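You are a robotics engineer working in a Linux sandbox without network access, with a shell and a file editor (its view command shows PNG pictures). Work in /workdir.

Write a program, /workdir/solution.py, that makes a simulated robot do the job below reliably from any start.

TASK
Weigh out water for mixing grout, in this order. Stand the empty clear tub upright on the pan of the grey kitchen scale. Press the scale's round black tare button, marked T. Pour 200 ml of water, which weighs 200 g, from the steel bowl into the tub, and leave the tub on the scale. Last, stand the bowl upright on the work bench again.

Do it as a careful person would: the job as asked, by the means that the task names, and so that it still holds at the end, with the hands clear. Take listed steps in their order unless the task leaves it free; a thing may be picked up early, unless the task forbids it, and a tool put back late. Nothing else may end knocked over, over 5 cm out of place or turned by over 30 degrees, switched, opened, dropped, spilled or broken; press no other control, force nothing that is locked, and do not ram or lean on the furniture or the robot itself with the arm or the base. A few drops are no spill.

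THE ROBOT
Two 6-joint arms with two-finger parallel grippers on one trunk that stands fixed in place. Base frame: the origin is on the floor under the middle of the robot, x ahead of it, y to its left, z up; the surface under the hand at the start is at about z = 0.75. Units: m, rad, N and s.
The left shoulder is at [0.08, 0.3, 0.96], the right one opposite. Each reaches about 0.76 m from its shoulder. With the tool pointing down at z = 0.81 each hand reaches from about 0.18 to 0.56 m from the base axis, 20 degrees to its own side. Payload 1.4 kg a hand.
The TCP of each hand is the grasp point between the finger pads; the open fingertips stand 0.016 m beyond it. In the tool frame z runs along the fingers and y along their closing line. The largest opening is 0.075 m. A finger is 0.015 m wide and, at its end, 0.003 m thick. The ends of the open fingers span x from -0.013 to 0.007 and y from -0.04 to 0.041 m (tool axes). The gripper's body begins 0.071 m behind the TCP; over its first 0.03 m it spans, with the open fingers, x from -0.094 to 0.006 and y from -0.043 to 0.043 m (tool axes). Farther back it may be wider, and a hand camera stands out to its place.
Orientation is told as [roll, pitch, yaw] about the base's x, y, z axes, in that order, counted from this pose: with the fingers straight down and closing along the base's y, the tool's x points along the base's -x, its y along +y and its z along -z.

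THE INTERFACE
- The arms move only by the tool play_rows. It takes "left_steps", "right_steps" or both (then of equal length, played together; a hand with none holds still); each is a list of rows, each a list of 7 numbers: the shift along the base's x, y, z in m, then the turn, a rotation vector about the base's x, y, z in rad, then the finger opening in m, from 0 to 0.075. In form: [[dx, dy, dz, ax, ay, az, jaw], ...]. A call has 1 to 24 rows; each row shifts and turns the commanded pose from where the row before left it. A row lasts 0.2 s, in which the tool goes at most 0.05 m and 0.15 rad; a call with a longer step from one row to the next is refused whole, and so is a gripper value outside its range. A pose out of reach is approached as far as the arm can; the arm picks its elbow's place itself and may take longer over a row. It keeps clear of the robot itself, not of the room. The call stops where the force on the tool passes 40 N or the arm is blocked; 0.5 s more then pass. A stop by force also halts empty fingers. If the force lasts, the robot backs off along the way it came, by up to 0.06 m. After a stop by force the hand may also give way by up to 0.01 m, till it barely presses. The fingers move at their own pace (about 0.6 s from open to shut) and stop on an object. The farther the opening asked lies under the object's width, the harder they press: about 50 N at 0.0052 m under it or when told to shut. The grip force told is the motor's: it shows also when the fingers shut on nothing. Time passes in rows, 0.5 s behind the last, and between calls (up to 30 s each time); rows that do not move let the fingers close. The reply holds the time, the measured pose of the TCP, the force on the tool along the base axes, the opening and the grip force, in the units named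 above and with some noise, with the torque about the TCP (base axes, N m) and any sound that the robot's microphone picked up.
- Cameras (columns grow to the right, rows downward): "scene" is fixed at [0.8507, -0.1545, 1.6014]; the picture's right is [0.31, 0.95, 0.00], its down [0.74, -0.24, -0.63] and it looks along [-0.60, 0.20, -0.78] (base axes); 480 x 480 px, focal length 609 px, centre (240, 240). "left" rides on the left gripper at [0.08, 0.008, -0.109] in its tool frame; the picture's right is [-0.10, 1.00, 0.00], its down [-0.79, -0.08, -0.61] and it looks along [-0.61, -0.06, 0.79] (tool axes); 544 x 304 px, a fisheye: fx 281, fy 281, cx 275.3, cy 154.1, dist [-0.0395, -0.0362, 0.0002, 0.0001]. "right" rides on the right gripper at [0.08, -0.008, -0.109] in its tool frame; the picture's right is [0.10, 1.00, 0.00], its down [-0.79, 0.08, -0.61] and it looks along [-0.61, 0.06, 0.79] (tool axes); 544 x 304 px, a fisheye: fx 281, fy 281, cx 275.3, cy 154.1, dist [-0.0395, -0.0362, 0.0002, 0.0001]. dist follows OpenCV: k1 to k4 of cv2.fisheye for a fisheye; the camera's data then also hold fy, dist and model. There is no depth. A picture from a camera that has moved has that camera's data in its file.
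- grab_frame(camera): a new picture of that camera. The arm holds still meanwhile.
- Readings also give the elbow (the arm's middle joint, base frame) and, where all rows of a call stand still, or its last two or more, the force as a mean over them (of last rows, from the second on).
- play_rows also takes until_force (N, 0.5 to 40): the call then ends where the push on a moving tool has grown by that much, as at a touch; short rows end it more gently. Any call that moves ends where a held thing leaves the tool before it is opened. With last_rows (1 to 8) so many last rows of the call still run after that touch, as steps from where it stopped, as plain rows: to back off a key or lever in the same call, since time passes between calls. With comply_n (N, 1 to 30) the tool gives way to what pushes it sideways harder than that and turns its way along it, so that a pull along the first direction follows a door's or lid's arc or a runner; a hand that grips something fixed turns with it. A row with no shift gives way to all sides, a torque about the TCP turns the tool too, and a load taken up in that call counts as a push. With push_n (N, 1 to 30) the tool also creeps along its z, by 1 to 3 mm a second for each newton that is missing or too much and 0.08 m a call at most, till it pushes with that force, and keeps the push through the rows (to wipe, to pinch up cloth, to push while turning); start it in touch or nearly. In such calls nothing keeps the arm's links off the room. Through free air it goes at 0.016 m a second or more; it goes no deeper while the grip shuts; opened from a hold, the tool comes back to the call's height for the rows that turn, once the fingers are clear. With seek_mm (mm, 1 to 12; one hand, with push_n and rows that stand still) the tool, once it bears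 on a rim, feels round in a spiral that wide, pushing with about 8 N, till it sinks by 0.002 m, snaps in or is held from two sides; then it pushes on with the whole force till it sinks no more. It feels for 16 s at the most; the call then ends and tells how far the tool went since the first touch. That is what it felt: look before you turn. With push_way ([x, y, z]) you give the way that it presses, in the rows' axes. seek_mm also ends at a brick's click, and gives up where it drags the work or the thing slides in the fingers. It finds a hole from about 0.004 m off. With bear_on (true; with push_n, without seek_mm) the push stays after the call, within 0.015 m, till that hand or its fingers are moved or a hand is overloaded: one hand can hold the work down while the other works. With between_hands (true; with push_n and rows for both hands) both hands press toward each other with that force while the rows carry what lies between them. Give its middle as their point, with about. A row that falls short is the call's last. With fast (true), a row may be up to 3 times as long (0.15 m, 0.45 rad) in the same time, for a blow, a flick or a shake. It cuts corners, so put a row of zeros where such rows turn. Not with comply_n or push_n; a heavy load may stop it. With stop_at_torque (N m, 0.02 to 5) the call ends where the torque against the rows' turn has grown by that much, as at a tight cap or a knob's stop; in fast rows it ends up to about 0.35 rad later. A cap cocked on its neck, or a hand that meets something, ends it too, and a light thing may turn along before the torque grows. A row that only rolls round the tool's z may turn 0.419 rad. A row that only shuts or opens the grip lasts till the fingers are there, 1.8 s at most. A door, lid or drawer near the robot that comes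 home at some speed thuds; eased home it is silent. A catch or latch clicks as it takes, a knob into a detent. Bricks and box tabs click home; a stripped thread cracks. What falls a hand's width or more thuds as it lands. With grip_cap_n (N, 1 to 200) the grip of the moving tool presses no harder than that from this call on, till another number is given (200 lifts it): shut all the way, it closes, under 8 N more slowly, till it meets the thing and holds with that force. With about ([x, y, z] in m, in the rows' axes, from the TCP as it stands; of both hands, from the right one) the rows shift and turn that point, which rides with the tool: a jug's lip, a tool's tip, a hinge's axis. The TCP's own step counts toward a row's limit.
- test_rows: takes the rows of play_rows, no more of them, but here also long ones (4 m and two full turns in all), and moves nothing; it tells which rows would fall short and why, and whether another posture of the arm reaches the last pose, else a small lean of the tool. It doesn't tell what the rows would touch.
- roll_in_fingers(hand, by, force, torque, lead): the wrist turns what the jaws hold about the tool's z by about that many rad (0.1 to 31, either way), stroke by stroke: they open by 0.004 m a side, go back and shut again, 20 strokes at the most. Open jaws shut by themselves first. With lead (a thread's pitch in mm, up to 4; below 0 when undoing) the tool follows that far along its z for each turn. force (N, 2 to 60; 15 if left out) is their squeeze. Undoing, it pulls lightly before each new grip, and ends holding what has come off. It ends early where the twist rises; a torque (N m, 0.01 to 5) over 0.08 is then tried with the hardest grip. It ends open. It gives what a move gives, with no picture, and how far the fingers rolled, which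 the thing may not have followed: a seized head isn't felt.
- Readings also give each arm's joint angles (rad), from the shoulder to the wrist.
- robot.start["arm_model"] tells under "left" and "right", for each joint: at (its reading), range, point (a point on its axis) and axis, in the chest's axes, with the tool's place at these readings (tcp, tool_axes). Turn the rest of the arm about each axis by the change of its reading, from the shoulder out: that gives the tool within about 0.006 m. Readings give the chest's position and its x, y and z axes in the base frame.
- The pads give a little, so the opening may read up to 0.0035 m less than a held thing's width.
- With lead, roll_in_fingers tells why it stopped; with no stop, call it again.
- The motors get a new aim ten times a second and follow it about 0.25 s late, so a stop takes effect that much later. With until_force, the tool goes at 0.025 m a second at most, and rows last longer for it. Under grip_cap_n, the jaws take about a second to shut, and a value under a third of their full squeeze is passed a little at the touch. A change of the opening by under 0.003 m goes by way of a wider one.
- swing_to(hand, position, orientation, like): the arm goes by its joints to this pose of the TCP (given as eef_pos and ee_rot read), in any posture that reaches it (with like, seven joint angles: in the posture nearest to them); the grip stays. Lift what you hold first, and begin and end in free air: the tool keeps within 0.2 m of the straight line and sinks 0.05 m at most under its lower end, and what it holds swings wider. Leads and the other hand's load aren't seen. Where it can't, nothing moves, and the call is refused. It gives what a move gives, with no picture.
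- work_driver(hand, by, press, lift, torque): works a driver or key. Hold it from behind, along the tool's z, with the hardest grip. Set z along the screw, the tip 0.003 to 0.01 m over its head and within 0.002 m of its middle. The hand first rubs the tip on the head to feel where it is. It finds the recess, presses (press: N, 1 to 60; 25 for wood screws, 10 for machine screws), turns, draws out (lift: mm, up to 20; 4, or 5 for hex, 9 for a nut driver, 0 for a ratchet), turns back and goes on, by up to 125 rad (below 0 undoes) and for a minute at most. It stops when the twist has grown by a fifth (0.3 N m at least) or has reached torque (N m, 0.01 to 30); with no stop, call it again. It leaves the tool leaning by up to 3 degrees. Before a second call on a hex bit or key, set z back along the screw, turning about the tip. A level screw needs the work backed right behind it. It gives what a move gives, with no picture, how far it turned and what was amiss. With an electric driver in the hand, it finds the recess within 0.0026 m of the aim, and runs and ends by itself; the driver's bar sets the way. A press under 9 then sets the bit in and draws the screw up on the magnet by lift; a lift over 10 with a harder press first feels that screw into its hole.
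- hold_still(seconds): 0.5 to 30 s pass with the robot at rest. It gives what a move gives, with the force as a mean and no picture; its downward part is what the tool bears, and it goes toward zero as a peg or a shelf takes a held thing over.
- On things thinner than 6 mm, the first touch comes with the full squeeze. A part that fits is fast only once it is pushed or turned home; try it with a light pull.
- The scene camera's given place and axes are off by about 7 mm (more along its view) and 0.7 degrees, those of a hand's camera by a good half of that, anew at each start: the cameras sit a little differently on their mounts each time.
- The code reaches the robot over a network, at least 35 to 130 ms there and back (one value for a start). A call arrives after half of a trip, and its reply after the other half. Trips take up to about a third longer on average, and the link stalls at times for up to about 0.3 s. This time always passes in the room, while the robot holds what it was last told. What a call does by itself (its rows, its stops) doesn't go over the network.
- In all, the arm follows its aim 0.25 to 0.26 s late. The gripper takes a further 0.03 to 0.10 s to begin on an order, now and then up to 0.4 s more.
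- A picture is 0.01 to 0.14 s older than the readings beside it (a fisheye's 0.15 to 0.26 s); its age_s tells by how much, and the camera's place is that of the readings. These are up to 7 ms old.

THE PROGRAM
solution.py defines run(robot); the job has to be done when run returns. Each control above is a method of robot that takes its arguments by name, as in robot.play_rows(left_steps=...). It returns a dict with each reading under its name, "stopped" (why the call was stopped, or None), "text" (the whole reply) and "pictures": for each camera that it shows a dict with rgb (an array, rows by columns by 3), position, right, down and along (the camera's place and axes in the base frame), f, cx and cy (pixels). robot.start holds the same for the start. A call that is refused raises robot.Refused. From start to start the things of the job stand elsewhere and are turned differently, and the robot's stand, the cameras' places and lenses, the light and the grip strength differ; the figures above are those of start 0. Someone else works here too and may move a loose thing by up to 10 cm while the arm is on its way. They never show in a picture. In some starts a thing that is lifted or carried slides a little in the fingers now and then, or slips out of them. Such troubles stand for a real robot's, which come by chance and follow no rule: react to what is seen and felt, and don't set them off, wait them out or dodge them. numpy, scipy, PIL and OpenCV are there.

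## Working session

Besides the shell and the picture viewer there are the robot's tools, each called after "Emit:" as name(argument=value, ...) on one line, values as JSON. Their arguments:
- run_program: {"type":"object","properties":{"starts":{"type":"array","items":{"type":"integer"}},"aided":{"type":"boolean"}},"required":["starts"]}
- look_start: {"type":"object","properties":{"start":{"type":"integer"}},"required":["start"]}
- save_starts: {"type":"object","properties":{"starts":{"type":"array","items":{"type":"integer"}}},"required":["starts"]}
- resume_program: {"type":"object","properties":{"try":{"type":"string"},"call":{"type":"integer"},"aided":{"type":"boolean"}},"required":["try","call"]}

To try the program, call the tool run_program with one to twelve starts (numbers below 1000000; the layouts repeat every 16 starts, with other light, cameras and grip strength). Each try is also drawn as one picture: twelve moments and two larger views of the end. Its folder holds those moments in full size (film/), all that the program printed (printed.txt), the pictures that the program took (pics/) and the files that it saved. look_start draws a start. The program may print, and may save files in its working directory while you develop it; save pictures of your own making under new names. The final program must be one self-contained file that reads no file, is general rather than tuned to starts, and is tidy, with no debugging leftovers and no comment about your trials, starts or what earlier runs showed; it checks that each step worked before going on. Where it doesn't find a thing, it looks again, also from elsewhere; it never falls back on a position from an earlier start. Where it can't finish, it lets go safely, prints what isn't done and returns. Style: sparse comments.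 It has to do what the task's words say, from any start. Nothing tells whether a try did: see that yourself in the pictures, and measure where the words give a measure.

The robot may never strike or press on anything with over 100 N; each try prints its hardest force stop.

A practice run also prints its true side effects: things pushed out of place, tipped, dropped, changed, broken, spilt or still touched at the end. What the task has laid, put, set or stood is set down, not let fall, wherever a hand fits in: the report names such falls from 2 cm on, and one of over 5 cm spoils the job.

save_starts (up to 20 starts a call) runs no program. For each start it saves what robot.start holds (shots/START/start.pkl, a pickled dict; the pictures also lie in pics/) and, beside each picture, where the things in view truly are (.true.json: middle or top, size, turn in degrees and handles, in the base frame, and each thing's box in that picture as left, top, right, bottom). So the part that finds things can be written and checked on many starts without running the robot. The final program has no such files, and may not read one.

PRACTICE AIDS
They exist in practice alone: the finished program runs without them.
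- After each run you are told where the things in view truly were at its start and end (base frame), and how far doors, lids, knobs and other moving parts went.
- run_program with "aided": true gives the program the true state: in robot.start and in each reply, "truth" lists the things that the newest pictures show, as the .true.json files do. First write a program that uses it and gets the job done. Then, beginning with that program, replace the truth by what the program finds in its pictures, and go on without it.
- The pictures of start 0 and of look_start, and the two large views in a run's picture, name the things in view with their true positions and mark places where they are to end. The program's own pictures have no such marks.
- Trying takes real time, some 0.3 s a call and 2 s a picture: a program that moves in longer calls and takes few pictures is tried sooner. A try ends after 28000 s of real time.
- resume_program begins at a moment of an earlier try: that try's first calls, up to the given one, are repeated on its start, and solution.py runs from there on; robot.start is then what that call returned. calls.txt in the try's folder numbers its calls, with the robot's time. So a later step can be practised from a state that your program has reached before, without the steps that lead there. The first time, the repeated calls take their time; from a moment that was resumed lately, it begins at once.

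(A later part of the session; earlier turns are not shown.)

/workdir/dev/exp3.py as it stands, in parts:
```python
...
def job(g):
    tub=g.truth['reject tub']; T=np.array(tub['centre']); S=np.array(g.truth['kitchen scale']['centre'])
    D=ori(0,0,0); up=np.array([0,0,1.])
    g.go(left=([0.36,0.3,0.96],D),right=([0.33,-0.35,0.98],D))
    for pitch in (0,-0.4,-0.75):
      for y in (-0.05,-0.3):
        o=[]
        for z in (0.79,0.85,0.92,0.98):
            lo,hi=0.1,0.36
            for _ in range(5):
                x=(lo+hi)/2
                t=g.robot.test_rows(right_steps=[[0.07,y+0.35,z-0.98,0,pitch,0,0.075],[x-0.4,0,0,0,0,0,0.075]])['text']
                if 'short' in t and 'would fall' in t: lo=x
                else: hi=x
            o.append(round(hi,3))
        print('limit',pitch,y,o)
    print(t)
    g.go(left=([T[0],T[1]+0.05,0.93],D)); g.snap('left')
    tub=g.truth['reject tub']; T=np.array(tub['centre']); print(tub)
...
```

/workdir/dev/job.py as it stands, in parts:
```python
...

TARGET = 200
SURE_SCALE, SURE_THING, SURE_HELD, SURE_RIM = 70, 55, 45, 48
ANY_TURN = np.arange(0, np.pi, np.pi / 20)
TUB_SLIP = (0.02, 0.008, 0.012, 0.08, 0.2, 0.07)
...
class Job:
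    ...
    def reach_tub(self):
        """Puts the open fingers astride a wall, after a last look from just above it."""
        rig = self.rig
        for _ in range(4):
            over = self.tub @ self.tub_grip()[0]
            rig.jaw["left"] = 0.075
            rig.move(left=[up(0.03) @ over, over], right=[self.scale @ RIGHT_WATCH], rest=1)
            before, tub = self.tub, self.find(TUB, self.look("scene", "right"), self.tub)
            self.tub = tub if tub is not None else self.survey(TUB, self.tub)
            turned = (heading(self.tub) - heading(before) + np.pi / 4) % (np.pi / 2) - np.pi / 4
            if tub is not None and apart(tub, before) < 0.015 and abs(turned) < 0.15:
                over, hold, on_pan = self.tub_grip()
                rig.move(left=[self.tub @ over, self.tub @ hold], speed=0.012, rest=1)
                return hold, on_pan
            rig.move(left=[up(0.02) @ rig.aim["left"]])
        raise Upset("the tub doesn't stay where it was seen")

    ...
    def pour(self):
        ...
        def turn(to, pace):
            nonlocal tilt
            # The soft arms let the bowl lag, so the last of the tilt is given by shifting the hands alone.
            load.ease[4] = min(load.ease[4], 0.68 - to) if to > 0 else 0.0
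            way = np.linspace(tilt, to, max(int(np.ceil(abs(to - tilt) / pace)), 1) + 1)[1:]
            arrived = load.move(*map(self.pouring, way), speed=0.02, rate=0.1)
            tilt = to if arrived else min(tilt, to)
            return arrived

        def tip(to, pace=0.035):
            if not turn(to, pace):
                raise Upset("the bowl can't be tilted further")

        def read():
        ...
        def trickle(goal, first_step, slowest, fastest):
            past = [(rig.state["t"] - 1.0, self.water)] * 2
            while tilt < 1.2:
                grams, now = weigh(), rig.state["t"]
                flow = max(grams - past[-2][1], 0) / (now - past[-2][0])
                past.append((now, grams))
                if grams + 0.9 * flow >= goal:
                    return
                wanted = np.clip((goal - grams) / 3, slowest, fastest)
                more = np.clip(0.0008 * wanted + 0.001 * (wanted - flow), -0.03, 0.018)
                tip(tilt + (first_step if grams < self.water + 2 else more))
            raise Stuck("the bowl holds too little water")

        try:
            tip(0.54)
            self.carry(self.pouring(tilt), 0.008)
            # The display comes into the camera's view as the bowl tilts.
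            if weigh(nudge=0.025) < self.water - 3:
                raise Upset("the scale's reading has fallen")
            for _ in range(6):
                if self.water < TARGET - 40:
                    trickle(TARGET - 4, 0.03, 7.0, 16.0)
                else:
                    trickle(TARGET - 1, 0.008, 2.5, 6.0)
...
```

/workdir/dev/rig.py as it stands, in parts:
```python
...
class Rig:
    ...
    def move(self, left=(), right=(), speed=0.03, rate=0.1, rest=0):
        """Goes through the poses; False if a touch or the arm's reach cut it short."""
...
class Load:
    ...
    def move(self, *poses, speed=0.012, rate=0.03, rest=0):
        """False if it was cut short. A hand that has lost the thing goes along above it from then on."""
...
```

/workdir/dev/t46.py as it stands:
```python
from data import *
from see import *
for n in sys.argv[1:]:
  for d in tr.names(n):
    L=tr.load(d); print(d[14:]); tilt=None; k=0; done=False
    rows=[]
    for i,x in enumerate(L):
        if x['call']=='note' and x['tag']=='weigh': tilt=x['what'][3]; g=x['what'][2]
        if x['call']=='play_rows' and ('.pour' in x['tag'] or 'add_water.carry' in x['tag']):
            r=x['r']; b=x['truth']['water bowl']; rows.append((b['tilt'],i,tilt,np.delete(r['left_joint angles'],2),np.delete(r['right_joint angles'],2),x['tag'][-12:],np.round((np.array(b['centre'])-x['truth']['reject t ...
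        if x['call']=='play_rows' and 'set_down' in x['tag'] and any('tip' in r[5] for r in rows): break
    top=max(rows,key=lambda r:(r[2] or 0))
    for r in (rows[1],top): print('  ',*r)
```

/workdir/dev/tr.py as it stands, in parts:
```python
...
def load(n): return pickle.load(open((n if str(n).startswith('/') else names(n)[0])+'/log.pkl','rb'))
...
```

Emit:
run_program(starts=[38,52,55,54,56,57,59,60,61,62,63,64], aided=true)

```text
start 38: the program ran to its end; ended at 339 s after 344 calls; force stops 0; side effects: none; picture: runs/028_start38/film.png
truly, at the start (base frame, m): reject tub middle [0.399, 0.267, 0.808], turned -134.0 degrees; kitchen scale pan top [0.488, -0.07, 0.768], turned -90.0 degrees; kitchen scale tare button middle [0.384, -0.125, 0.769], slid to -0.0 (shut 0.0, open 0.002); water bowl middle [0.369, -0.323, 0.795], turned -88.0 degrees; work bench top [0.648, 0.137, 0.75], turned -90.0 degrees; kitchen scale middle [0.47, -0.07, 0.759], turned -90.0 degrees; sponge middle [0.615, -0.425, 0.766]; mosaic sample board middle [0.645, -0.255, 0.756], turned -90.0 degrees; red cover mould middle [0.718, 0.235, 0.754], turned -90.0 degrees; marble tile middle [0.687, 0.489, 0.756], turned 97.0 degrees; marble tile middle [0.681, 0.54, 0.756], turned 7.0 degrees; marble tile middle [0.738, 0.495, 0.756], turned 97.0 degrees; marble tile middle [0.675, 0.591, 0.756], turned -83.0 degrees; marble tile middle [0.731, 0.546, 0.756], turned 97.0 degrees
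truly, at the end (base frame, m): reject tub middle [0.488, -0.069, 0.826], turned -90.0 degrees; kitchen scale pan top [0.488, -0.07, 0.768], turned -90.0 degrees; kitchen scale tare button middle [0.384, -0.125, 0.769], slid to -0.0 (shut 0.0, open 0.002); water bowl middle [0.387, -0.334, 0.795], turned -95.0 degrees; work bench top [0.648, 0.137, 0.75], turned -90.0 degrees; kitchen scale middle [0.47, -0.07, 0.759], turned -90.0 degrees; sponge middle [0.615, -0.425, 0.766]; mosaic sample board middle [0.645, -0.255, 0.756], turned -90.0 degrees; red cover mould middle [0.718, 0.235, 0.754], turned -90.0 degrees
truly, parts that move: kitchen scale tare button slides from 0 (shut) to 2 (open) mm: -0 at the start, -0 to 1.9 on the way, -0 at the end
The scale shows 199 g.

start 52: the program ran to its end; ended at 210 s after 145 calls; force stops 0; side effects: none; picture: runs/028_start52/film.png
truly, at the start (base frame, m): reject tub middle [0.455, 0.301, 0.808], turned 71.0 degrees; kitchen scale pan top [0.538, -0.02, 0.768], turned -90.0 degrees; kitchen scale tare button middle [0.434, -0.075, 0.769], slid to -0.0 (shut 0.0, open 0.002); water bowl middle [0.423, -0.332, 0.795], turned 175.0 degrees; work bench top [0.698, 0.187, 0.75], turned -90.0 degrees; sponge middle [0.665, -0.375, 0.766]; kitchen scale middle [0.52, -0.02, 0.759], turned -90.0 degrees; mosaic sample board middle [0.695, -0.205, 0.756], turned -90.0 degrees; red cover mould middle [0.768, 0.285, 0.754], turned -90.0 degrees; marble tile middle [0.737, 0.539, 0.756], turned 97.0 degrees
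truly, at the end (base frame, m): reject tub middle [0.537, -0.018, 0.826], turned 89.0 degrees; kitchen scale pan top [0.538, -0.02, 0.768], turned -90.0 degrees; kitchen scale tare button middle [0.434, -0.075, 0.769], slid to -0.0 (shut 0.0, open 0.002); water bowl middle [0.403, -0.269, 0.795], turned 176.0 degrees; work bench top [0.698, 0.187, 0.75], turned -90.0 degrees; kitchen scale middle [0.52, -0.02, 0.759], turned -90.0 degrees; sponge middle [0.665, -0.375, 0.766]; red cover mould middle [0.768, 0.285, 0.754], turned -90.0 degrees; mosaic sample board middle [0.695, -0.205, 0.756], turned -90.0 degrees
truly, parts that move: kitchen scale tare button slides from 0 (shut) to 2 (open) mm: -0 at the start, -0 to 1 on the way, -0 at the end
The scale shows 200 g.

start 55: the program ran to its end; ended at 203 s after 143 calls; force stops 0; side effects: none; picture: runs/028_start55/film.png
truly, at the start (base frame, m): reject tub middle [0.396, 0.247, 0.808], turned 101.0 degrees; kitchen scale pan top [0.488, -0.07, 0.768], turned -90.0 degrees; kitchen scale tare button middle [0.384, -0.125, 0.769], slid to -0.0 (shut 0.0, open 0.002); water bowl middle [0.391, -0.335, 0.795], turned 73.0 degrees; work bench top [0.648, 0.137, 0.75], turned -90.0 degrees; kitchen scale middle [0.47, -0.07, 0.759], turned -90.0 degrees; sponge middle [0.615, -0.425, 0.766]; mosaic sample board middle [0.645, -0.255, 0.756], turned -90.0 degrees; red cover mould middle [0.718, 0.235, 0.754], turned -90.0 degrees; marble tile middle [0.687, 0.489, 0.756], turned 97.0 degrees; marble tile middle [0.681, 0.54, 0.756], turned 7.0 degrees; marble chip middle [0.775, -0.285, 0.752], turned -20.0 degrees; marble tile middle [0.738, 0.495, 0.756], turned 97.0 degrees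; marble tile middle [0.675, 0.591, 0.756], turned -83.0 degrees; marble tile middle [0.731, 0.546, 0.756], turned 97.0 degrees
truly, at the end (base frame, m): reject tub middle [0.483, -0.064, 0.826], turned 90.0 degrees; kitchen scale pan top [0.488, -0.07, 0.768], turned -90.0 degrees; kitchen scale tare button middle [0.384, -0.125, 0.769], slid to -0.0 (shut 0.0, open 0.002); water bowl middle [0.381, -0.303, 0.795], turned 76.0 degrees; work bench top [0.648, 0.137, 0.75], turned -90.0 degrees; kitchen scale middle [0.47, -0.07, 0.759], turned -90.0 degrees; red cover mould middle [0.718, 0.235, 0.754], turned -90.0 degrees; mosaic sample board middle [0.645, -0.255, 0.756], turned -90.0 degrees; sponge middle [0.615, -0.425, 0.766]
truly, parts that move: kitchen scale tare button slides from 0 (shut) to 2 (open) mm: -0 at the start, -0 to 1.7 on the way, -0 at the end
The scale shows 200 g.

start 54: the program ran to its end; ended at 331 s after 287 calls; force stops 0; side effects: none; picture: runs/028_start54/film.png
truly, at the start (base frame, m): reject tub middle [0.399, 0.267, 0.808], turned -134.0 degrees; kitchen scale pan top [0.488, -0.07, 0.768], turned -90.0 degrees; kitchen scale tare button middle [0.384, -0.125, 0.769], slid to -0.0 (shut 0.0, open 0.002); water bowl middle [0.369, -0.323, 0.795], turned -88.0 degrees; work bench top [0.648, 0.137, 0.75], turned -90.0 degrees; kitchen scale middle [0.47, -0.07, 0.759], turned -90.0 degrees; sponge middle [0.615, -0.425, 0.766]; mosaic sample board middle [0.645, -0.255, 0.756], turned -90.0 degrees; red cover mould middle [0.718, 0.235, 0.754], turned -90.0 degrees; marble tile middle [0.687, 0.489, 0.756], turned 97.0 degrees; marble tile middle [0.681, 0.54, 0.756], turned 7.0 degrees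; marble tile middle [0.738, 0.495, 0.756], turned 97.0 degrees; marble tile middle [0.675, 0.591, 0.756], turned -83.0 degrees; marble tile middle [0.731, 0.546, 0.756], turned 97.0 degrees
truly, at the end (base frame, m): reject tub middle [0.484, -0.068, 0.826], turned -90.0 degrees; kitchen scale pan top [0.488, -0.07, 0.768], turned -90.0 degrees; kitchen scale tare button middle [0.384, -0.125, 0.769], slid to -0.0 (shut 0.0, open 0.002); water bowl middle [0.383, -0.302, 0.795], turned -97.0 degrees; work bench top [0.648, 0.137, 0.75], turned -90.0 degrees; kitchen scale middle [0.47, -0.07, 0.759], turned -90.0 degrees; sponge middle [0.615, -0.425, 0.766]; mosaic sample board middle [0.645, -0.255, 0.756], turned -90.0 degrees; red cover mould middle [0.718, 0.235, 0.754], turned -90.0 degrees
truly, parts that move: kitchen scale tare button slides from 0 (shut) to 2 (open) mm: -0 at the start, -0 to 2 on the way, -0 at the end
The scale shows 202 g.

start 56: the program ran to its end; ended at 191 s after 163 calls; force stops 0; side effects: none; picture: runs/028_start56/film.png
truly, at the start (base frame, m): reject tub middle [0.309, 0.18, 0.808], turned 90.0 degrees; kitchen scale pan top [0.438, -0.02, 0.768], turned -90.0 degrees; kitchen scale tare button middle [0.334, -0.075, 0.769], slid to -0.0 (shut 0.0, open 0.002); water bowl middle [0.367, -0.269, 0.795], turned -28.0 degrees; work bench top [0.598, 0.187, 0.75], turned -90.0 degrees; sponge middle [0.565, -0.375, 0.766]; mosaic sample board middle [0.595, -0.205, 0.756], turned -90.0 degrees; marble chip middle [0.515, -0.1, 0.752], turned 120.0 degrees; red cover mould middle [0.668, 0.285, 0.754], turned -90.0 degrees; kitchen scale middle [0.42, -0.02, 0.759], turned -90.0 degrees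; marble chip middle [0.725, -0.235, 0.752], turned -20.0 degrees; marble tile middle [0.637, 0.539, 0.756], turned 97.0 degrees; marble tile middle [0.631, 0.59, 0.756], turned 7.0 degrees; marble tile middle [0.688, 0.545, 0.756], turned 97.0 degrees; marble tile middle [0.625, 0.641, 0.756], turned -83.0 degrees; marble tile middle [0.681, 0.596, 0.756], turned 97.0 degrees
truly, at the end (base frame, m): reject tub middle [0.433, -0.017, 0.826], turned 90.0 degrees; kitchen scale pan top [0.438, -0.02, 0.768], turned -90.0 degrees; kitchen scale tare button middle [0.334, -0.075, 0.769], slid to -0.0 (shut 0.0, open 0.002); water bowl middle [0.376, -0.269, 0.795], turned -29.0 degrees; work bench top [0.598, 0.187, 0.75], turned -90.0 degrees; kitchen scale middle [0.42, -0.02, 0.759], turned -90.0 degrees; sponge middle [0.565, -0.375, 0.766]; mosaic sample board middle [0.595, -0.205, 0.756], turned -90.0 degrees; red cover mould middle [0.668, 0.285, 0.754], turned -90.0 degrees
truly, parts that move: kitchen scale tare button slides from 0 (shut) to 2 (open) mm: -0 at the start, -0 to 1 on the way, -0 at the end
The scale shows 202 g.

start 57: the program ran to its end; ended at 208 s after 162 calls; force stops 0; side effects: none; picture: runs/028_start57/film.png
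truly, at the start (base frame, m): reject tub middle [0.332, 0.146, 0.808], turned 161.0 degrees; kitchen scale pan top [0.438, -0.07, 0.768], turned -90.0 degrees; kitchen scale tare button middle [0.334, -0.125, 0.769], slid to -0.0 (shut 0.0, open 0.002); water bowl middle [0.364, -0.355, 0.795], turned -26.0 degrees; work bench top [0.598, 0.137, 0.75], turned -90.0 degrees; sponge middle [0.565, -0.425, 0.766]; mosaic sample board middle [0.595, -0.255, 0.756], turned -90.0 degrees; kitchen scale middle [0.42, -0.07, 0.759], turned -90.0 degrees; red cover mould middle [0.668, 0.235, 0.754], turned -90.0 degrees; marble tile middle [0.637, 0.489, 0.756], turned 97.0 degrees; marble tile middle [0.631, 0.54, 0.756], turned 7.0 degrees; marble tile middle [0.688, 0.495, 0.756], turned 97.0 degrees; marble tile middle [0.625, 0.591, 0.756], turned -83.0 degrees; marble tile middle [0.681, 0.546, 0.756], turned 97.0 degrees; marble tile middle [0.739, 0.501, 0.756], turned 7.0 degrees; marble tile middle [0.618, 0.641, 0.756], turned 7.0 degrees
truly, at the end (base frame, m): reject tub middle [0.438, -0.079, 0.826], turned -176.0 degrees; kitchen scale pan top [0.438, -0.07, 0.768], turned -90.0 degrees; kitchen scale tare button middle [0.334, -0.125, 0.769], slid to -0.0 (shut 0.0, open 0.002); water bowl middle [0.374, -0.307, 0.795], turned -32.0 degrees; work bench top [0.598, 0.137, 0.75], turned -90.0 degrees; kitchen scale middle [0.42, -0.07, 0.759], turned -90.0 degrees; sponge middle [0.565, -0.425, 0.766]; mosaic sample board middle [0.595, -0.255, 0.756], turned -90.0 degrees; red cover mould middle [0.668, 0.235, 0.754], turned -90.0 degrees
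truly, parts that move: kitchen scale tare button slides from 0 (shut) to 2 (open) mm: -0 at the start, -0 to 2 on the way, -0 at the end
The scale shows 201 g.

start 59: the program ran to its end; ended at 221 s after 194 calls; force stops 0; side effects: none; picture: runs/028_start59/film.png
truly, at the start (base frame, m): reject tub middle [0.363, 0.233, 0.808], turned 49.0 degrees; kitchen scale pan top [0.438, -0.02, 0.768], turned -90.0 degrees; kitchen scale tare button middle [0.334, -0.075, 0.769], slid to -0.0 (shut 0.0, open 0.002); water bowl middle [0.379, -0.296, 0.795], turned 173.0 degrees; work bench top [0.598, 0.187, 0.75], turned -90.0 degrees; sponge middle [0.565, -0.375, 0.766]; mosaic sample board middle [0.595, -0.205, 0.756], turned -90.0 degrees; marble chip middle [0.515, -0.1, 0.752], turned 120.0 degrees; red cover mould middle [0.668, 0.285, 0.754], turned -90.0 degrees; kitchen scale middle [0.42, -0.02, 0.759], turned -90.0 degrees; marble tile middle [0.637, 0.539, 0.756], turned 97.0 degrees; marble tile middle [0.631, 0.59, 0.756], turned 7.0 degrees; marble tile middle [0.688, 0.545, 0.756], turned 97.0 degrees; marble tile middle [0.625, 0.641, 0.756], turned -83.0 degrees; marble tile middle [0.681, 0.596, 0.756], turned 97.0 degrees; marble tile middle [0.739, 0.551, 0.756], turned 7.0 degrees
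truly, at the end (base frame, m): reject tub middle [0.439, -0.019, 0.826], turned 89.0 degrees; kitchen scale pan top [0.438, -0.02, 0.768], turned -90.0 degrees; kitchen scale tare button middle [0.334, -0.075, 0.769], slid to -0.0 (shut 0.0, open 0.002); water bowl middle [0.374, -0.256, 0.795], turned 168.0 degrees; work bench top [0.598, 0.187, 0.75], turned -90.0 degrees; kitchen scale middle [0.42, -0.02, 0.759], turned -90.0 degrees; sponge middle [0.565, -0.375, 0.766]; mosaic sample board middle [0.595, -0.205, 0.756], turned -90.0 degrees; red cover mould middle [0.668, 0.285, 0.754], turned -90.0 degrees
truly, parts that move: kitchen scale tare button slides from 0 (shut) to 2 (open) mm: -0 at the start, -0 to 1.6 on the way, -0 at the end
The scale shows 202 g.

start 60: the program ran to its end; ended at 218 s after 180 calls; force stops 0; side effects: none; picture: runs/028_start60/film.png
truly, at the start (base frame, m): reject tub middle [0.338, 0.21, 0.808], turned -86.0 degrees; kitchen scale pan top [0.438, -0.07, 0.768], turned -90.0 degrees; kitchen scale tare button middle [0.334, -0.125, 0.769], slid to -0.0 (shut 0.0, open 0.002); water bowl middle [0.317, -0.377, 0.795], turned -91.0 degrees; work bench top [0.598, 0.137, 0.75], turned -90.0 degrees; sponge middle [0.565, -0.425, 0.766]; mosaic sample board middle [0.595, -0.255, 0.756], turned -90.0 degrees; kitchen scale middle [0.42, -0.07, 0.759], turned -90.0 degrees; red cover mould middle [0.668, 0.235, 0.754], turned -90.0 degrees; marble tile middle [0.637, 0.489, 0.756], turned 97.0 degrees; marble tile middle [0.631, 0.54, 0.756], turned 7.0 degrees; marble tile middle [0.688, 0.495, 0.756], turned 97.0 degrees; marble tile middle [0.625, 0.591, 0.756], turned -83.0 degrees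; marble tile middle [0.681, 0.546, 0.756], turned 97.0 degrees; marble chip middle [0.74, -0.105, 0.752], turned -90.0 degrees; marble tile middle [0.739, 0.501, 0.756], turned 7.0 degrees
truly, at the end (base frame, m): reject tub middle [0.434, -0.07, 0.826], turned -92.0 degrees; kitchen scale pan top [0.438, -0.07, 0.768], turned -90.0 degrees; kitchen scale tare button middle [0.334, -0.125, 0.769], slid to -0.0 (shut 0.0, open 0.002); water bowl middle [0.374, -0.314, 0.795], turned -95.0 degrees; work bench top [0.598, 0.137, 0.75], turned -90.0 degrees; kitchen scale middle [0.42, -0.07, 0.759], turned -90.0 degrees; mosaic sample board middle [0.595, -0.255, 0.756], turned -90.0 degrees; sponge middle [0.565, -0.425, 0.766]; red cover mould middle [0.668, 0.235, 0.754], turned -90.0 degrees
truly, parts that move: kitchen scale tare button slides from 0 (shut) to 2 (open) mm: -0 at the start, -0 to 1.6 on the way, -0 at the end
The scale shows 200 g.

start 61: the program ran to its end; ended at 230 s after 200 calls; force stops 0; side effects: none; picture: runs/028_start61/film.png
truly, at the start (base frame, m): reject tub middle [0.353, 0.166, 0.808], turned 106.0 degrees; kitchen scale pan top [0.438, -0.07, 0.768], turned -90.0 degrees; kitchen scale tare button middle [0.334, -0.125, 0.769], slid to -0.0 (shut 0.0, open 0.002); water bowl middle [0.336, -0.299, 0.795], turned -6.0 degrees; work bench top [0.598, 0.137, 0.75], turned -90.0 degrees; mosaic sample board middle [0.595, -0.255, 0.756], turned -90.0 degrees; sponge middle [0.565, -0.425, 0.766]; kitchen scale middle [0.42, -0.07, 0.759], turned -90.0 degrees; red cover mould middle [0.668, 0.235, 0.754], turned -90.0 degrees; marble tile middle [0.637, 0.489, 0.756], turned 97.0 degrees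; marble tile middle [0.631, 0.54, 0.756], turned 7.0 degrees; marble tile middle [0.688, 0.495, 0.756], turned 97.0 degrees; marble tile middle [0.625, 0.591, 0.756], turned -83.0 degrees; marble tile middle [0.681, 0.546, 0.756], turned 97.0 degrees; marble chip middle [0.74, -0.105, 0.752], turned -90.0 degrees; marble tile middle [0.739, 0.501, 0.756], turned 7.0 degrees
truly, at the end (base frame, m): reject tub middle [0.436, -0.07, 0.826], turned 89.0 degrees; kitchen scale pan top [0.438, -0.07, 0.768], turned -90.0 degrees; kitchen scale tare button middle [0.334, -0.125, 0.769], slid to -0.0 (shut 0.0, open 0.002); water bowl middle [0.389, -0.312, 0.795], turned -11.0 degrees; work bench top [0.598, 0.137, 0.75], turned -90.0 degrees; kitchen scale middle [0.42, -0.07, 0.759], turned -90.0 degrees; sponge middle [0.565, -0.425, 0.766]; mosaic sample board middle [0.595, -0.255, 0.756], turned -90.0 degrees; red cover mould middle [0.668, 0.235, 0.754], turned -90.0 degrees
truly, parts that move: kitchen scale tare button slides from 0 (shut) to 2 (open) mm: -0 at the start, -0 to 2 on the way, -0 at the end
The scale shows 200 g.

start 62: the program ran to its end; ended at 215 s after 176 calls; force stops 0; side effects: none; picture: runs/028_start62/film.png
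truly, at the start (base frame, m): reject tub middle [0.414, 0.15, 0.808], turned -125.0 degrees; kitchen scale pan top [0.488, -0.07, 0.768], turned -90.0 degrees; kitchen scale tare button middle [0.384, -0.125, 0.769], slid to -0.0 (shut 0.0, open 0.002); water bowl middle [0.388, -0.332, 0.795], turned 81.0 degrees; work bench top [0.648, 0.137, 0.75], turned -90.0 degrees; kitchen scale middle [0.47, -0.07, 0.759], turned -90.0 degrees; sponge middle [0.615, -0.425, 0.766]; mosaic sample board middle [0.645, -0.255, 0.756], turned -90.0 degrees; red cover mould middle [0.718, 0.235, 0.754], turned -90.0 degrees; marble tile middle [0.687, 0.489, 0.756], turned 97.0 degrees; marble tile middle [0.681, 0.54, 0.756], turned 7.0 degrees; marble tile middle [0.738, 0.495, 0.756], turned 97.0 degrees; marble tile middle [0.675, 0.591, 0.756], turned -83.0 degrees; marble tile middle [0.731, 0.546, 0.756], turned 97.0 degrees
truly, at the end (base frame, m): reject tub middle [0.485, -0.069, 0.826], turned -89.0 degrees; kitchen scale pan top [0.488, -0.07, 0.768], turned -90.0 degrees; kitchen scale tare button middle [0.384, -0.125, 0.769], slid to -0.0 (shut 0.0, open 0.002); water bowl middle [0.383, -0.304, 0.795], turned 77.0 degrees; work bench top [0.648, 0.137, 0.75], turned -90.0 degrees; kitchen scale middle [0.47, -0.07, 0.759], turned -90.0 degrees; sponge middle [0.615, -0.425, 0.766]; mosaic sample board middle [0.645, -0.255, 0.756], turned -90.0 degrees; red cover mould middle [0.718, 0.235, 0.754], turned -90.0 degrees
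truly, parts that move: kitchen scale tare button slides from 0 (shut) to 2 (open) mm: -0 at the start, -0 to 1.8 on the way, -0 at the end
The scale shows 200 g.

start 63: the program ran to its end; ended at 233 s after 194 calls; force stops 0; side effects: none; picture: runs/028_start63/film.png
truly, at the start (base frame, m): reject tub middle [0.352, 0.193, 0.808], turned -86.0 degrees; kitchen scale pan top [0.438, -0.02, 0.768], turned -90.0 degrees; kitchen scale tare button middle [0.334, -0.075, 0.769], slid to -0.0 (shut 0.0, open 0.002); water bowl middle [0.338, -0.282, 0.795], turned -106.0 degrees; work bench top [0.598, 0.187, 0.75], turned -90.0 degrees; sponge middle [0.565, -0.375, 0.766]; mosaic sample board middle [0.595, -0.205, 0.756], turned -90.0 degrees; marble chip middle [0.515, -0.1, 0.752], turned 120.0 degrees; red cover mould middle [0.668, 0.285, 0.754], turned -90.0 degrees; kitchen scale middle [0.42, -0.02, 0.759], turned -90.0 degrees; marble chip middle [0.725, -0.235, 0.752], turned -20.0 degrees; marble tile middle [0.637, 0.539, 0.756], turned 97.0 degrees; marble tile middle [0.631, 0.59, 0.756], turned 7.0 degrees; marble tile middle [0.688, 0.545, 0.756], turned 97.0 degrees; marble tile middle [0.625, 0.641, 0.756], turned -83.0 degrees; marble tile middle [0.681, 0.596, 0.756], turned 97.0 degrees
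truly, at the end (base frame, m): reject tub middle [0.438, -0.02, 0.826], turned -90.0 degrees; kitchen scale pan top [0.438, -0.02, 0.768], turned -90.0 degrees; kitchen scale tare button middle [0.334, -0.075, 0.769], slid to -0.0 (shut 0.0, open 0.002); water bowl middle [0.371, -0.259, 0.795], turned -108.0 degrees; work bench top [0.598, 0.187, 0.75], turned -90.0 degrees; kitchen scale middle [0.42, -0.02, 0.759], turned -90.0 degrees; sponge middle [0.565, -0.375, 0.766]; mosaic sample board middle [0.595, -0.205, 0.756], turned -90.0 degrees; red cover mould middle [0.668, 0.285, 0.754], turned -90.0 degrees
truly, parts that move: kitchen scale tare button slides from 0 (shut) to 2 (open) mm: -0 at the start, -0 to 1.7 on the way, -0 at the end
The scale shows 200 g.

start 64: the program ran to its end; ended at 221 s after 173 calls; force stops 0; side effects: none; picture: runs/028_start64/film.png
truly, at the start (base frame, m): reject tub middle [0.35, 0.26, 0.808], turned 41.0 degrees; kitchen scale pan top [0.438, -0.07, 0.768], turned -90.0 degrees; kitchen scale tare button middle [0.334, -0.125, 0.769], slid to -0.0 (shut 0.0, open 0.002); water bowl middle [0.333, -0.281, 0.795], turned 82.0 degrees; work bench top [0.598, 0.137, 0.75], turned -90.0 degrees; sponge middle [0.565, -0.425, 0.766]; mosaic sample board middle [0.595, -0.255, 0.756], turned -90.0 degrees; kitchen scale middle [0.42, -0.07, 0.759], turned -90.0 degrees; red cover mould middle [0.668, 0.235, 0.754], turned -90.0 degrees; marble tile middle [0.637, 0.489, 0.756], turned 97.0 degrees; marble chip middle [0.725, -0.285, 0.752], turned -20.0 degrees; marble tile middle [0.631, 0.54, 0.756], turned 7.0 degrees; marble tile middle [0.688, 0.495, 0.756], turned 97.0 degrees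; marble tile middle [0.625, 0.591, 0.756], turned -83.0 degrees; marble tile middle [0.681, 0.546, 0.756], turned 97.0 degrees; marble tile middle [0.739, 0.501, 0.756], turned 7.0 degrees
truly, at the end (base frame, m): reject tub middle [0.431, -0.066, 0.826], turned 89.0 degrees; kitchen scale pan top [0.438, -0.07, 0.768], turned -90.0 degrees; kitchen scale tare button middle [0.334, -0.125, 0.769], slid to -0.0 (shut 0.0, open 0.002); water bowl middle [0.383, -0.312, 0.795], turned 77.0 degrees; work bench top [0.598, 0.137, 0.75], turned -90.0 degrees; kitchen scale middle [0.42, -0.07, 0.759], turned -90.0 degrees; sponge middle [0.565, -0.425, 0.766]; mosaic sample board middle [0.595, -0.255, 0.756], turned -90.0 degrees; red cover mould middle [0.668, 0.235, 0.754], turned -90.0 degrees
truly, parts that move: kitchen scale tare button slides from 0 (shut) to 2 (open) mm: -0 at the start, -0 to 1.6 on the way, -0 at the end
The scale shows 199 g.
```

```bash
cd /workdir/dev; python rep.py 28 2>&1 | grep -E "^==|upset|  !|^pour|sight_bowl" | grep -v "heard: click" | cut -c1-420; python t46.py 28
```

```text
== 028_start38
76 89.9 finish.take_bowl.sight_bowl | scale | bowl ['left75'] [[81]] 81(11 9 -19) at [ 0.369 -0.323] 0
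78 89.9 finish.take_bowl.sight_bowl | scale | bowl ['right77'] [[85]] 85(-1 13 1) at [ 0.369 -0.323] 0
  ! 234 165.1 finish.work.add_water.pour.trickle.tip.turn ['left hand out of reach, approached as far as the arm can: row 1 (row 1: joint 4 at its end (1 is at the shoulder); short by 0.004 m and 0.0 rad)']
246 189.0 upset ["the bowl can't be tilted further"]
272 215.0 finish.take_bowl.sight_bowl | scale | bowl ['left271'] [[79]] 78(10 9 -18) at [ 0.379 -0.327] 0
274 215.0 finish.take_bowl.sight_bowl | scale | bowl ['right273'] [[93]] 93(-1 12 2) at [ 0.379 -0.327] 0
pour t 118-309, worst likeness 0.87: 0@0.540 0 0 0@0.600 30 55 71@0.644 81 91 106@0.683 122 133 141@0.725 147 152 157@0.779 161 166 170@0.826 175 177 180@0.854 181 183 184@0.885 184 185 188@0.920 188 189 190@0.954 192 192 194@0.988 194 197 185@0.891 185 185 185@1.012 185 185 186@1.036 187 187 187@1.057 187 188 188@0.540 188 188 188@0.564 188 188 188@0.588 188 188 188@0.612 188 188 188@0.636 188 188 188@0.660 188 188 
== 028_start52
77 91.3 finish.draw_bowl_near.take_bowl.sight_bowl | scale | bowl ['right76'] [[90]] 90(-5 5 -1) at [ 0.423 -0.332] 0
101 122.8 finish.take_bowl.sight_bowl | scale | bowl ['left100'] [[62]] 62(-10 -27 7) at [ 0.398 -0.254] 0
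103 122.8 finish.take_bowl.sight_bowl | scale | bowl ['right102'] [[85]] 85(-5 3 -1) at [ 0.398 -0.254] 0
pour t 153-182, worst likeness 0.90: 68@0.540 76 87 90@0.503 91 95 98@0.557 111 126 147@0.609 165 179 186@0.618 191 183 183@0.606 183 186 191@0.628 194 196@0.631 198@0.633 200@0.513
== 028_start54
77 93.4 finish.take_bowl.sight_bowl | scale | bowl ['left76'] [[88]] 88(10 15 -8) at [ 0.369 -0.323] 0
79 93.4 finish.take_bowl.sight_bowl | scale | bowl ['right78'] [[88]] 88(6 7 -6) at [ 0.369 -0.323] 0
  ! 177 149.3 finish.work.add_water.pour.trickle.tip.turn ['left hand out of reach, approached as far as the arm can: row 1 (row 1: joint 4 at its end (1 is at the shoulder); short by 0.004 m and 0.0 rad)']
189 173.6 upset ["the bowl can't be tilted further"]
215 195.2 finish.draw_bowl_near.take_bowl.sight_bowl | scale | bowl ['right214'] [[93]] 93(0 9 1) at [ 0.374 -0.328] 0
239 224.5 finish.take_bowl.sight_bowl | scale | bowl ['left238'] [[82]] 82(13 7 -16) at [ 0.377 -0.298] 0
241 224.5 finish.take_bowl.sight_bowl | scale | bowl ['right240'] [[95]] 94(0 10 1) at [ 0.377 -0.298] 0
pour t 122-302, worst likeness 0.93: 0@0.540 0 0 0@0.600 0 28 56@0.675 72 82 91@0.697 99 106 112@0.751 118 124 128@0.805 132 136 140@0.859 144 147 152@0.913 155 159 163@0.967 165 169 171@1.012 161 161 161@0.548 161 161 161@0.572 161 161 161@0.596 161 161 161@0.620 161 161 161@0.644 161 161 161@0.668 161 161 162@0.692 163 166 168@0.719 169 171 174@0.746 175 176 180@0.773 182 184 185@0.795 185 186 188@0.818 190 191 191
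== 028_start55
77 89.6 finish.draw_bowl_near.take_bowl.sight_bowl | scale | bowl ['right76'] [[90]] 90(-3 9 1) at [ 0.391 -0.335] 0
101 119.8 finish.take_bowl.sight_bowl | scale | bowl ['left100'] [[72]] 71(-2 -15 23) at [ 0.368 -0.301] 0
103 119.8 finish.take_bowl.sight_bowl | scale | bowl ['right102'] [[85]] 84(-2 8 1) at [ 0.368 -0.301] 0
pour t 148-175, worst likeness 0.95: 46@0.540 55 66 68@0.514 69 71 83@0.568 100 121 140@0.610 151 166 180@0.636 188 181 181@0.620 183 184 189@0.644 192@0.648 196@0.648 200@0.528
== 028_start56
77 90.6 finish.take_bowl.sight_bowl | scale | bowl ['left76'] [[80]] 79(5 11 -3) at [ 0.367 -0.269] 0
79 90.6 finish.take_bowl.sight_bowl | scale | bowl ['right78'] [[88]] 88(-2 9 5) at [ 0.367 -0.269] 0
pour t 118-162, worst likeness 0.94: 0@0.540 0 0 0@0.600 10 42 62@0.655 77 88 100@0.682 114 127 136@0.728 144 151 157@0.781 163 169 174@0.821 178 180 185@0.846 188 191 194@0.873 184 184 184@0.866 184 186 187@0.889 189 189 190@0.904 191 192 194@0.916 196 197@0.921 199@0.924 202@0.804
== 028_start57
76 86.3 finish.draw_bowl_near.take_bowl.sight_bowl | scale | bowl ['right75'] [[96]] 95(-4 1 6) at [ 0.364 -0.355] 0
100 114.7 finish.take_bowl.sight_bowl | scale | bowl ['left99'] [[76]] 76(-4 -8 7) at [ 0.37  -0.301] 0
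102 114.7 finish.take_bowl.sight_bowl | scale | bowl ['right101'] [[95]] 95(-3 3 6) at [ 0.37  -0.301] 0
pour t 143-180, worst likeness 0.94: 0@0.540 0 5 46@0.588 63 75 88@0.616 101 117 132@0.662 150 167 179@0.688 185 188 191@0.699 196 186 186@0.694 187 187 188@0.718 190 191 191@0.731 192 193 194@0.743 195 196@0.750 199@0.754 201@0.634
== 028_start59
76 87.3 finish.draw_bowl_near.take_bowl.sight_bowl | scale | bowl ['right75'] [[86]] 86(-3 4 3) at [ 0.379 -0.296] 0
100 115.4 finish.take_bowl.sight_bowl | scale | bowl ['left99'] [[81]] 80(0 3 1) at [ 0.372 -0.251] 0
102 115.4 finish.take_bowl.sight_bowl | scale | bowl ['right101'] [[86]] 85(-2 3 3) at [ 0.372 -0.251] 0
pour t 143-192, worst likeness 0.91: 0@0.540 0 0 0@0.600 21 51 73@0.648 83 91 99@0.677 112 122 130@0.730 138 143 149@0.784 155 161 165@0.834 170 173 176@0.868 180 182 185@0.896 187 188 190@0.926 191 193 197@0.959 187 187 187@0.952 187 187 187@0.976 189 191 192@0.992 194 196 197@1.000 197 198 198@1.011 200@1.015 202@0.895
== 028_start60
75 87.7 finish.draw_bowl_near.take_bowl.sight_bowl | scale | bowl ['right74'] [[81]] 81(7 0 4) at [ 0.317 -0.377] 0
99 117.1 finish.take_bowl.sight_bowl | scale | bowl ['left98'] [[75]] 74(7 7 6) at [ 0.371 -0.308] 0
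101 117.1 finish.take_bowl.sight_bowl | scale | bowl ['right100'] [[76]] 75(10 0 3) at [ 0.371 -0.308] 0
pour t 145-189, worst likeness 0.94: 0@0.540 0 0 8@0.600 41 60 72@0.629 81 96 118@0.677 135 146 154@0.710 162 169 173@0.748 175 178 181@0.775 184 186 188@0.804 193 182 182@0.800 183 183 185@0.824 186 186 186@0.844 186 187 188@0.867 190 191 193@0.879 195 196@0.885 198@0.887 200@0.767
== 028_start61
80 91.5 finish.draw_bowl_near.take_bowl.sight_bowl | scale | bowl ['right79'] [[66]] 65(2 5 -14) at [ 0.336 -0.299] 0
104 119.7 finish.take_bowl.sight_bowl | scale | bowl ['left103'] [[80]] 80(12 0 1) at [ 0.373 -0.303] 0
106 119.7 finish.take_bowl.sight_bowl | scale | bowl ['right105'] [[70]] 69(4 3 -16) at [ 0.373 -0.303] 0
pour t 148-200, worst likeness 0.95: 0@0.540 0 0 0@0.600 24 53 74@0.647 85 95 108@0.681 120 131 138@0.731 146 152 158@0.785 162 166 171@0.831 175 178 181@0.858 182 183 187@0.890 188 191 194@0.921 183 183 183@0.914 183 183 183@0.938 183 183 184@0.962 185 185 185@0.985 186 188 189@1.006 191 193 194@1.016 196@1.019 198@1.022 200@0.902
== 028_start62
76 87.9 finish.draw_bowl_near.take_bowl.sight_bowl | scale | bowl ['right75'] [[85]] 84(-1 10 -2) at [ 0.388 -0.332] 0
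100 117.1 finish.take_bowl.sight_bowl | scale | bowl ['left99'] [[86]] 85(2 -5 -6) at [ 0.376 -0.299] 0
102 117.1 finish.take_bowl.sight_bowl | scale | bowl ['right101'] [[83]] 82(-1 10 -1) at [ 0.376 -0.299] 0
pour t 145-186, worst likeness 0.95: 0@0.540 0 0 18@0.600 46 67 82@0.628 93 105 120@0.672 136 151 162@0.712 168 171 175@0.736 180 182 184@0.761 187 189 192@0.792 195 183 183@0.787 184 184 184@0.811 184 185 187@0.835 189 192 192@0.846 192 194 196@0.857 198@0.859 200@0.739
== 028_start63
77 88.5 finish.draw_bowl_near.take_bowl.sight_bowl | scale | bowl ['right76'] [[78]] 78(-2 4 1) at [ 0.338 -0.282] 0
101 118.7 finish.take_bowl.sight_bowl | scale | bowl ['left100'] [[79]] 78(13 14 -3) at [ 0.364 -0.255] 0
103 118.7 finish.take_bowl.sight_bowl | scale | bowl ['right102'] [[75]] 75(9 3 -2) at [ 0.364 -0.255] 0
  ! 270 224.6 finish.work.add_water.set_down ["right hand out of reach, approached as far as the arm can: row 1 (row 1: the arm can't take that pose from this posture; short by 0.0 m and 0.07 rad)"]
pour t 147-201, worst likeness 0.93: 0@0.540 0 0 15@0.600 45 69 81@0.630 91 103 120@0.677 134 147 155@0.723 163 170 174@0.758 179 182 185@0.784 188 192 194@0.812 184 184 184@0.805 184 184 184@0.829 185 186 186@0.852 188 190 191@0.869 191 192 193@0.881 194 195 196@0.891 196 196 196@0.903 196 198@0.912 200@0.916 200@0.796
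== 028_start64
76 89.6 finish.draw_bowl_near.take_bowl.sight_bowl | scale | bowl ['right75'] [[83]] 82(6 2 3) at [ 0.333 -0.281] 0
100 119.1 finish.take_bowl.sight_bowl | scale | bowl ['left99'] [[82]] 82(-7 -4 6) at [ 0.38  -0.306] 0
102 119.1 finish.take_bowl.sight_bowl | scale | bowl ['right101'] [[90]] 90(7 2 0) at [ 0.38  -0.306] 0
pour t 148-191, worst likeness 0.94: 0@0.540 0 2 26@0.588 47 65 79@0.623 99 113 126@0.662 141 157 168@0.701 174 179 183@0.718 187 190 195@0.744 185 185 185@0.737 185 185 186@0.761 188 190 191@0.778 191 191 192@0.790 194 196 197@0.800 198@0.803 199@0.807 199@0.687
028_start38
   3 84 None [ 1.161  1.086  1.002  0.145  1.286 -0.459] [-0.482  0.075  2.356  0.22   1.23  -0.265] _water.carry [-117. -257.    5.]
   38 234 1.0641543859649127 [ 0.719  0.737  0.567  1.609  0.96  -0.457] [0.286 0.489 1.265 1.297 1.098 0.36 ] kle.tip.turn [-105.   46.  174.]
028_start52
   4 109 None [ 1.131  0.918  1.21   0.079  1.272 -0.51 ] [-0.255  0.11   2.361  0.145  1.374 -0.03 ] _water.carry [-136. -254.    3.]
   34 184 0.632948456615848 [ 0.716  0.426  1.251  0.983  1.049 -0.403] [0.37  0.653 1.115 1.215 1.234 0.333] our.tip.turn [-119.   20.  130.]
028_start54
   5 85 None [ 1.152  1.058  1.028  0.18   1.255 -0.49 ] [-0.478  0.126  2.33   0.209  1.187 -0.333] _water.carry [-114. -257.    3.]
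   36 177 1.0119278195488728 [ 0.705  0.675  0.684  1.634  0.927 -0.531] [0.314 0.435 1.419 1.148 1.061 0.36 ] kle.tip.turn [-113.   54.  166.]
028_start55
   3 109 None [ 1.196  1.014  0.99   0.255  1.304 -0.469] [-0.429  0.051  2.388  0.199  1.269 -0.192] _water.carry [-113. -245.    0.]
   34 181 0.6480281573498963 [ 0.796  0.38   1.288  1.061  0.974 -0.4  ] [0.356 0.354 1.52  1.045 1.295 0.372] our.tip.turn [-117.   38.  127.]
028_start56
   4 85 None [ 1.129  0.841  1.433  0.     1.237 -0.475] [-0.311 -0.005  2.436  0.199  1.288 -0.113] _water.carry [ -65. -255.    2.]
   32 214 0.9241101921470347 [ 0.702  0.136  1.543  1.223  0.941 -0.567] [0.518 0.244 1.644 0.97  1.223 0.658] our.tip.turn [-109.   60.  150.]
028_start57
   3 108 None [ 1.18   1.     1.072  0.164  1.293 -0.464] [-0.447  0.051  2.363  0.246  1.234 -0.241] _water.carry [ -67. -228.    5.]
   33 210 0.7535202464202462 [ 0.853  0.29   1.433  1.007  0.981 -0.421] [0.37  0.188 1.782 0.969 1.194 0.476] our.tip.turn [-109.   50.  132.]
028_start59
   2 108 None [ 1.119  0.792  1.496 -0.031  1.232 -0.499] [-0.251 -0.005  2.454  0.161  1.307 -0.105] _water.carry [ -69. -235.    4.]
   32 258 1.0147783625730995 [ 0.696  0.257  1.335  1.325  0.955 -0.597] [0.49  0.271 1.593 0.977 1.199 0.602] our.tip.turn [-96.  53. 163.]
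028_start60
   4 107 None [ 1.157  0.997  1.1    0.154  1.265 -0.485] [-0.452  0.122  2.306  0.243  1.192 -0.271] _water.carry [ -64. -243.    3.]
   32 236 0.8874494114073063 [ 0.817  0.29   1.381  1.147  0.951 -0.471] [0.365 0.192 1.794 0.902 1.145 0.487] our.tip.turn [-110.   50.  141.]
028_start61
   2 112 None [ 1.15   1.04   1.026  0.211  1.278 -0.489] [-0.429  0.147  2.354  0.164  1.222 -0.209] _water.carry [ -58. -243.    3.]
   31 265 1.021779949874687 [ 0.815  0.396  1.169  1.307  0.997 -0.464] [0.354 0.161 1.772 0.97  1.189 0.522] our.tip.turn [-99.  46. 158.]
028_start62
   3 108 None [ 1.159  1.014  1.087  0.119  1.295 -0.48 ] [-0.401  0.077  2.365  0.197  1.272 -0.197] _water.carry [-109. -237.    5.]
   32 231 0.8594366750208854 [ 0.792  0.421  1.237  1.086  1.038 -0.401] [0.323 0.4   1.492 1.084 1.183 0.361] our.tip.turn [-114.   43.  138.]
028_start63
   2 109 None [ 1.108  0.791  1.508 -0.019  1.215 -0.527] [-0.258  0.026  2.44   0.155  1.304 -0.147] _water.carry [ -72. -237.    4.]
   33 256 0.9158103896103896 [ 0.679  0.187  1.487  1.262  0.906 -0.637] [0.518 0.265 1.684 0.888 1.201 0.585] our.tip.turn [-110.   54.  148.]
028_start64
   6 108 None [ 1.161  1.03   1.019  0.208  1.272 -0.497] [-0.426  0.134  2.292  0.232  1.216 -0.265] _water.carry [ -50. -244.    3.]
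   33 225 0.8068661584792022 [ 0.848  0.25   1.482  1.049  0.984 -0.466] [0.405 0.197 1.819 0.874 1.162 0.494] our.tip.turn [-108.   52.  129.]
```

```bash
cd /workdir/dev; python - <<'E'
s=open('job.py').read()
old=s[s.index('            # The soft arms let the bowl lag'):s.index('            tilt = to if arrived')]
new='''            # The soft wrists let the bowl lag, so beyond the full tilt only the hands turn on.
            load.ease[4] = max(to - FULL_TILT, 0.0)
            start, end = min(tilt, FULL_TILT), min(to, FULL_TILT)
            way = np.linspace(start, end, max(int(np.ceil(abs(end - start) / pace)), 1) + 1)[1:]
            arrived = load.move(*map(self.pouring, way), speed=0.02, rate=0.1)
'''
s=s.replace(old,new)
s=s.replace('TARGET = 200\n','TARGET = 200\nFULL_TILT = 0.66\n')
s=s.replace('            tip(0.54)\n','            tip(0.51)\n')
s=s.replace('''            for _ in range(4):
                if (grams := read())''','''            for _ in range(5):
                if (grams := read())''')
s=s.replace('while tilt < 1.2:','while tilt < 1.1:')
open('job.py','w').write(s)
E
python -c "import job"
```

```text
(no output)
```

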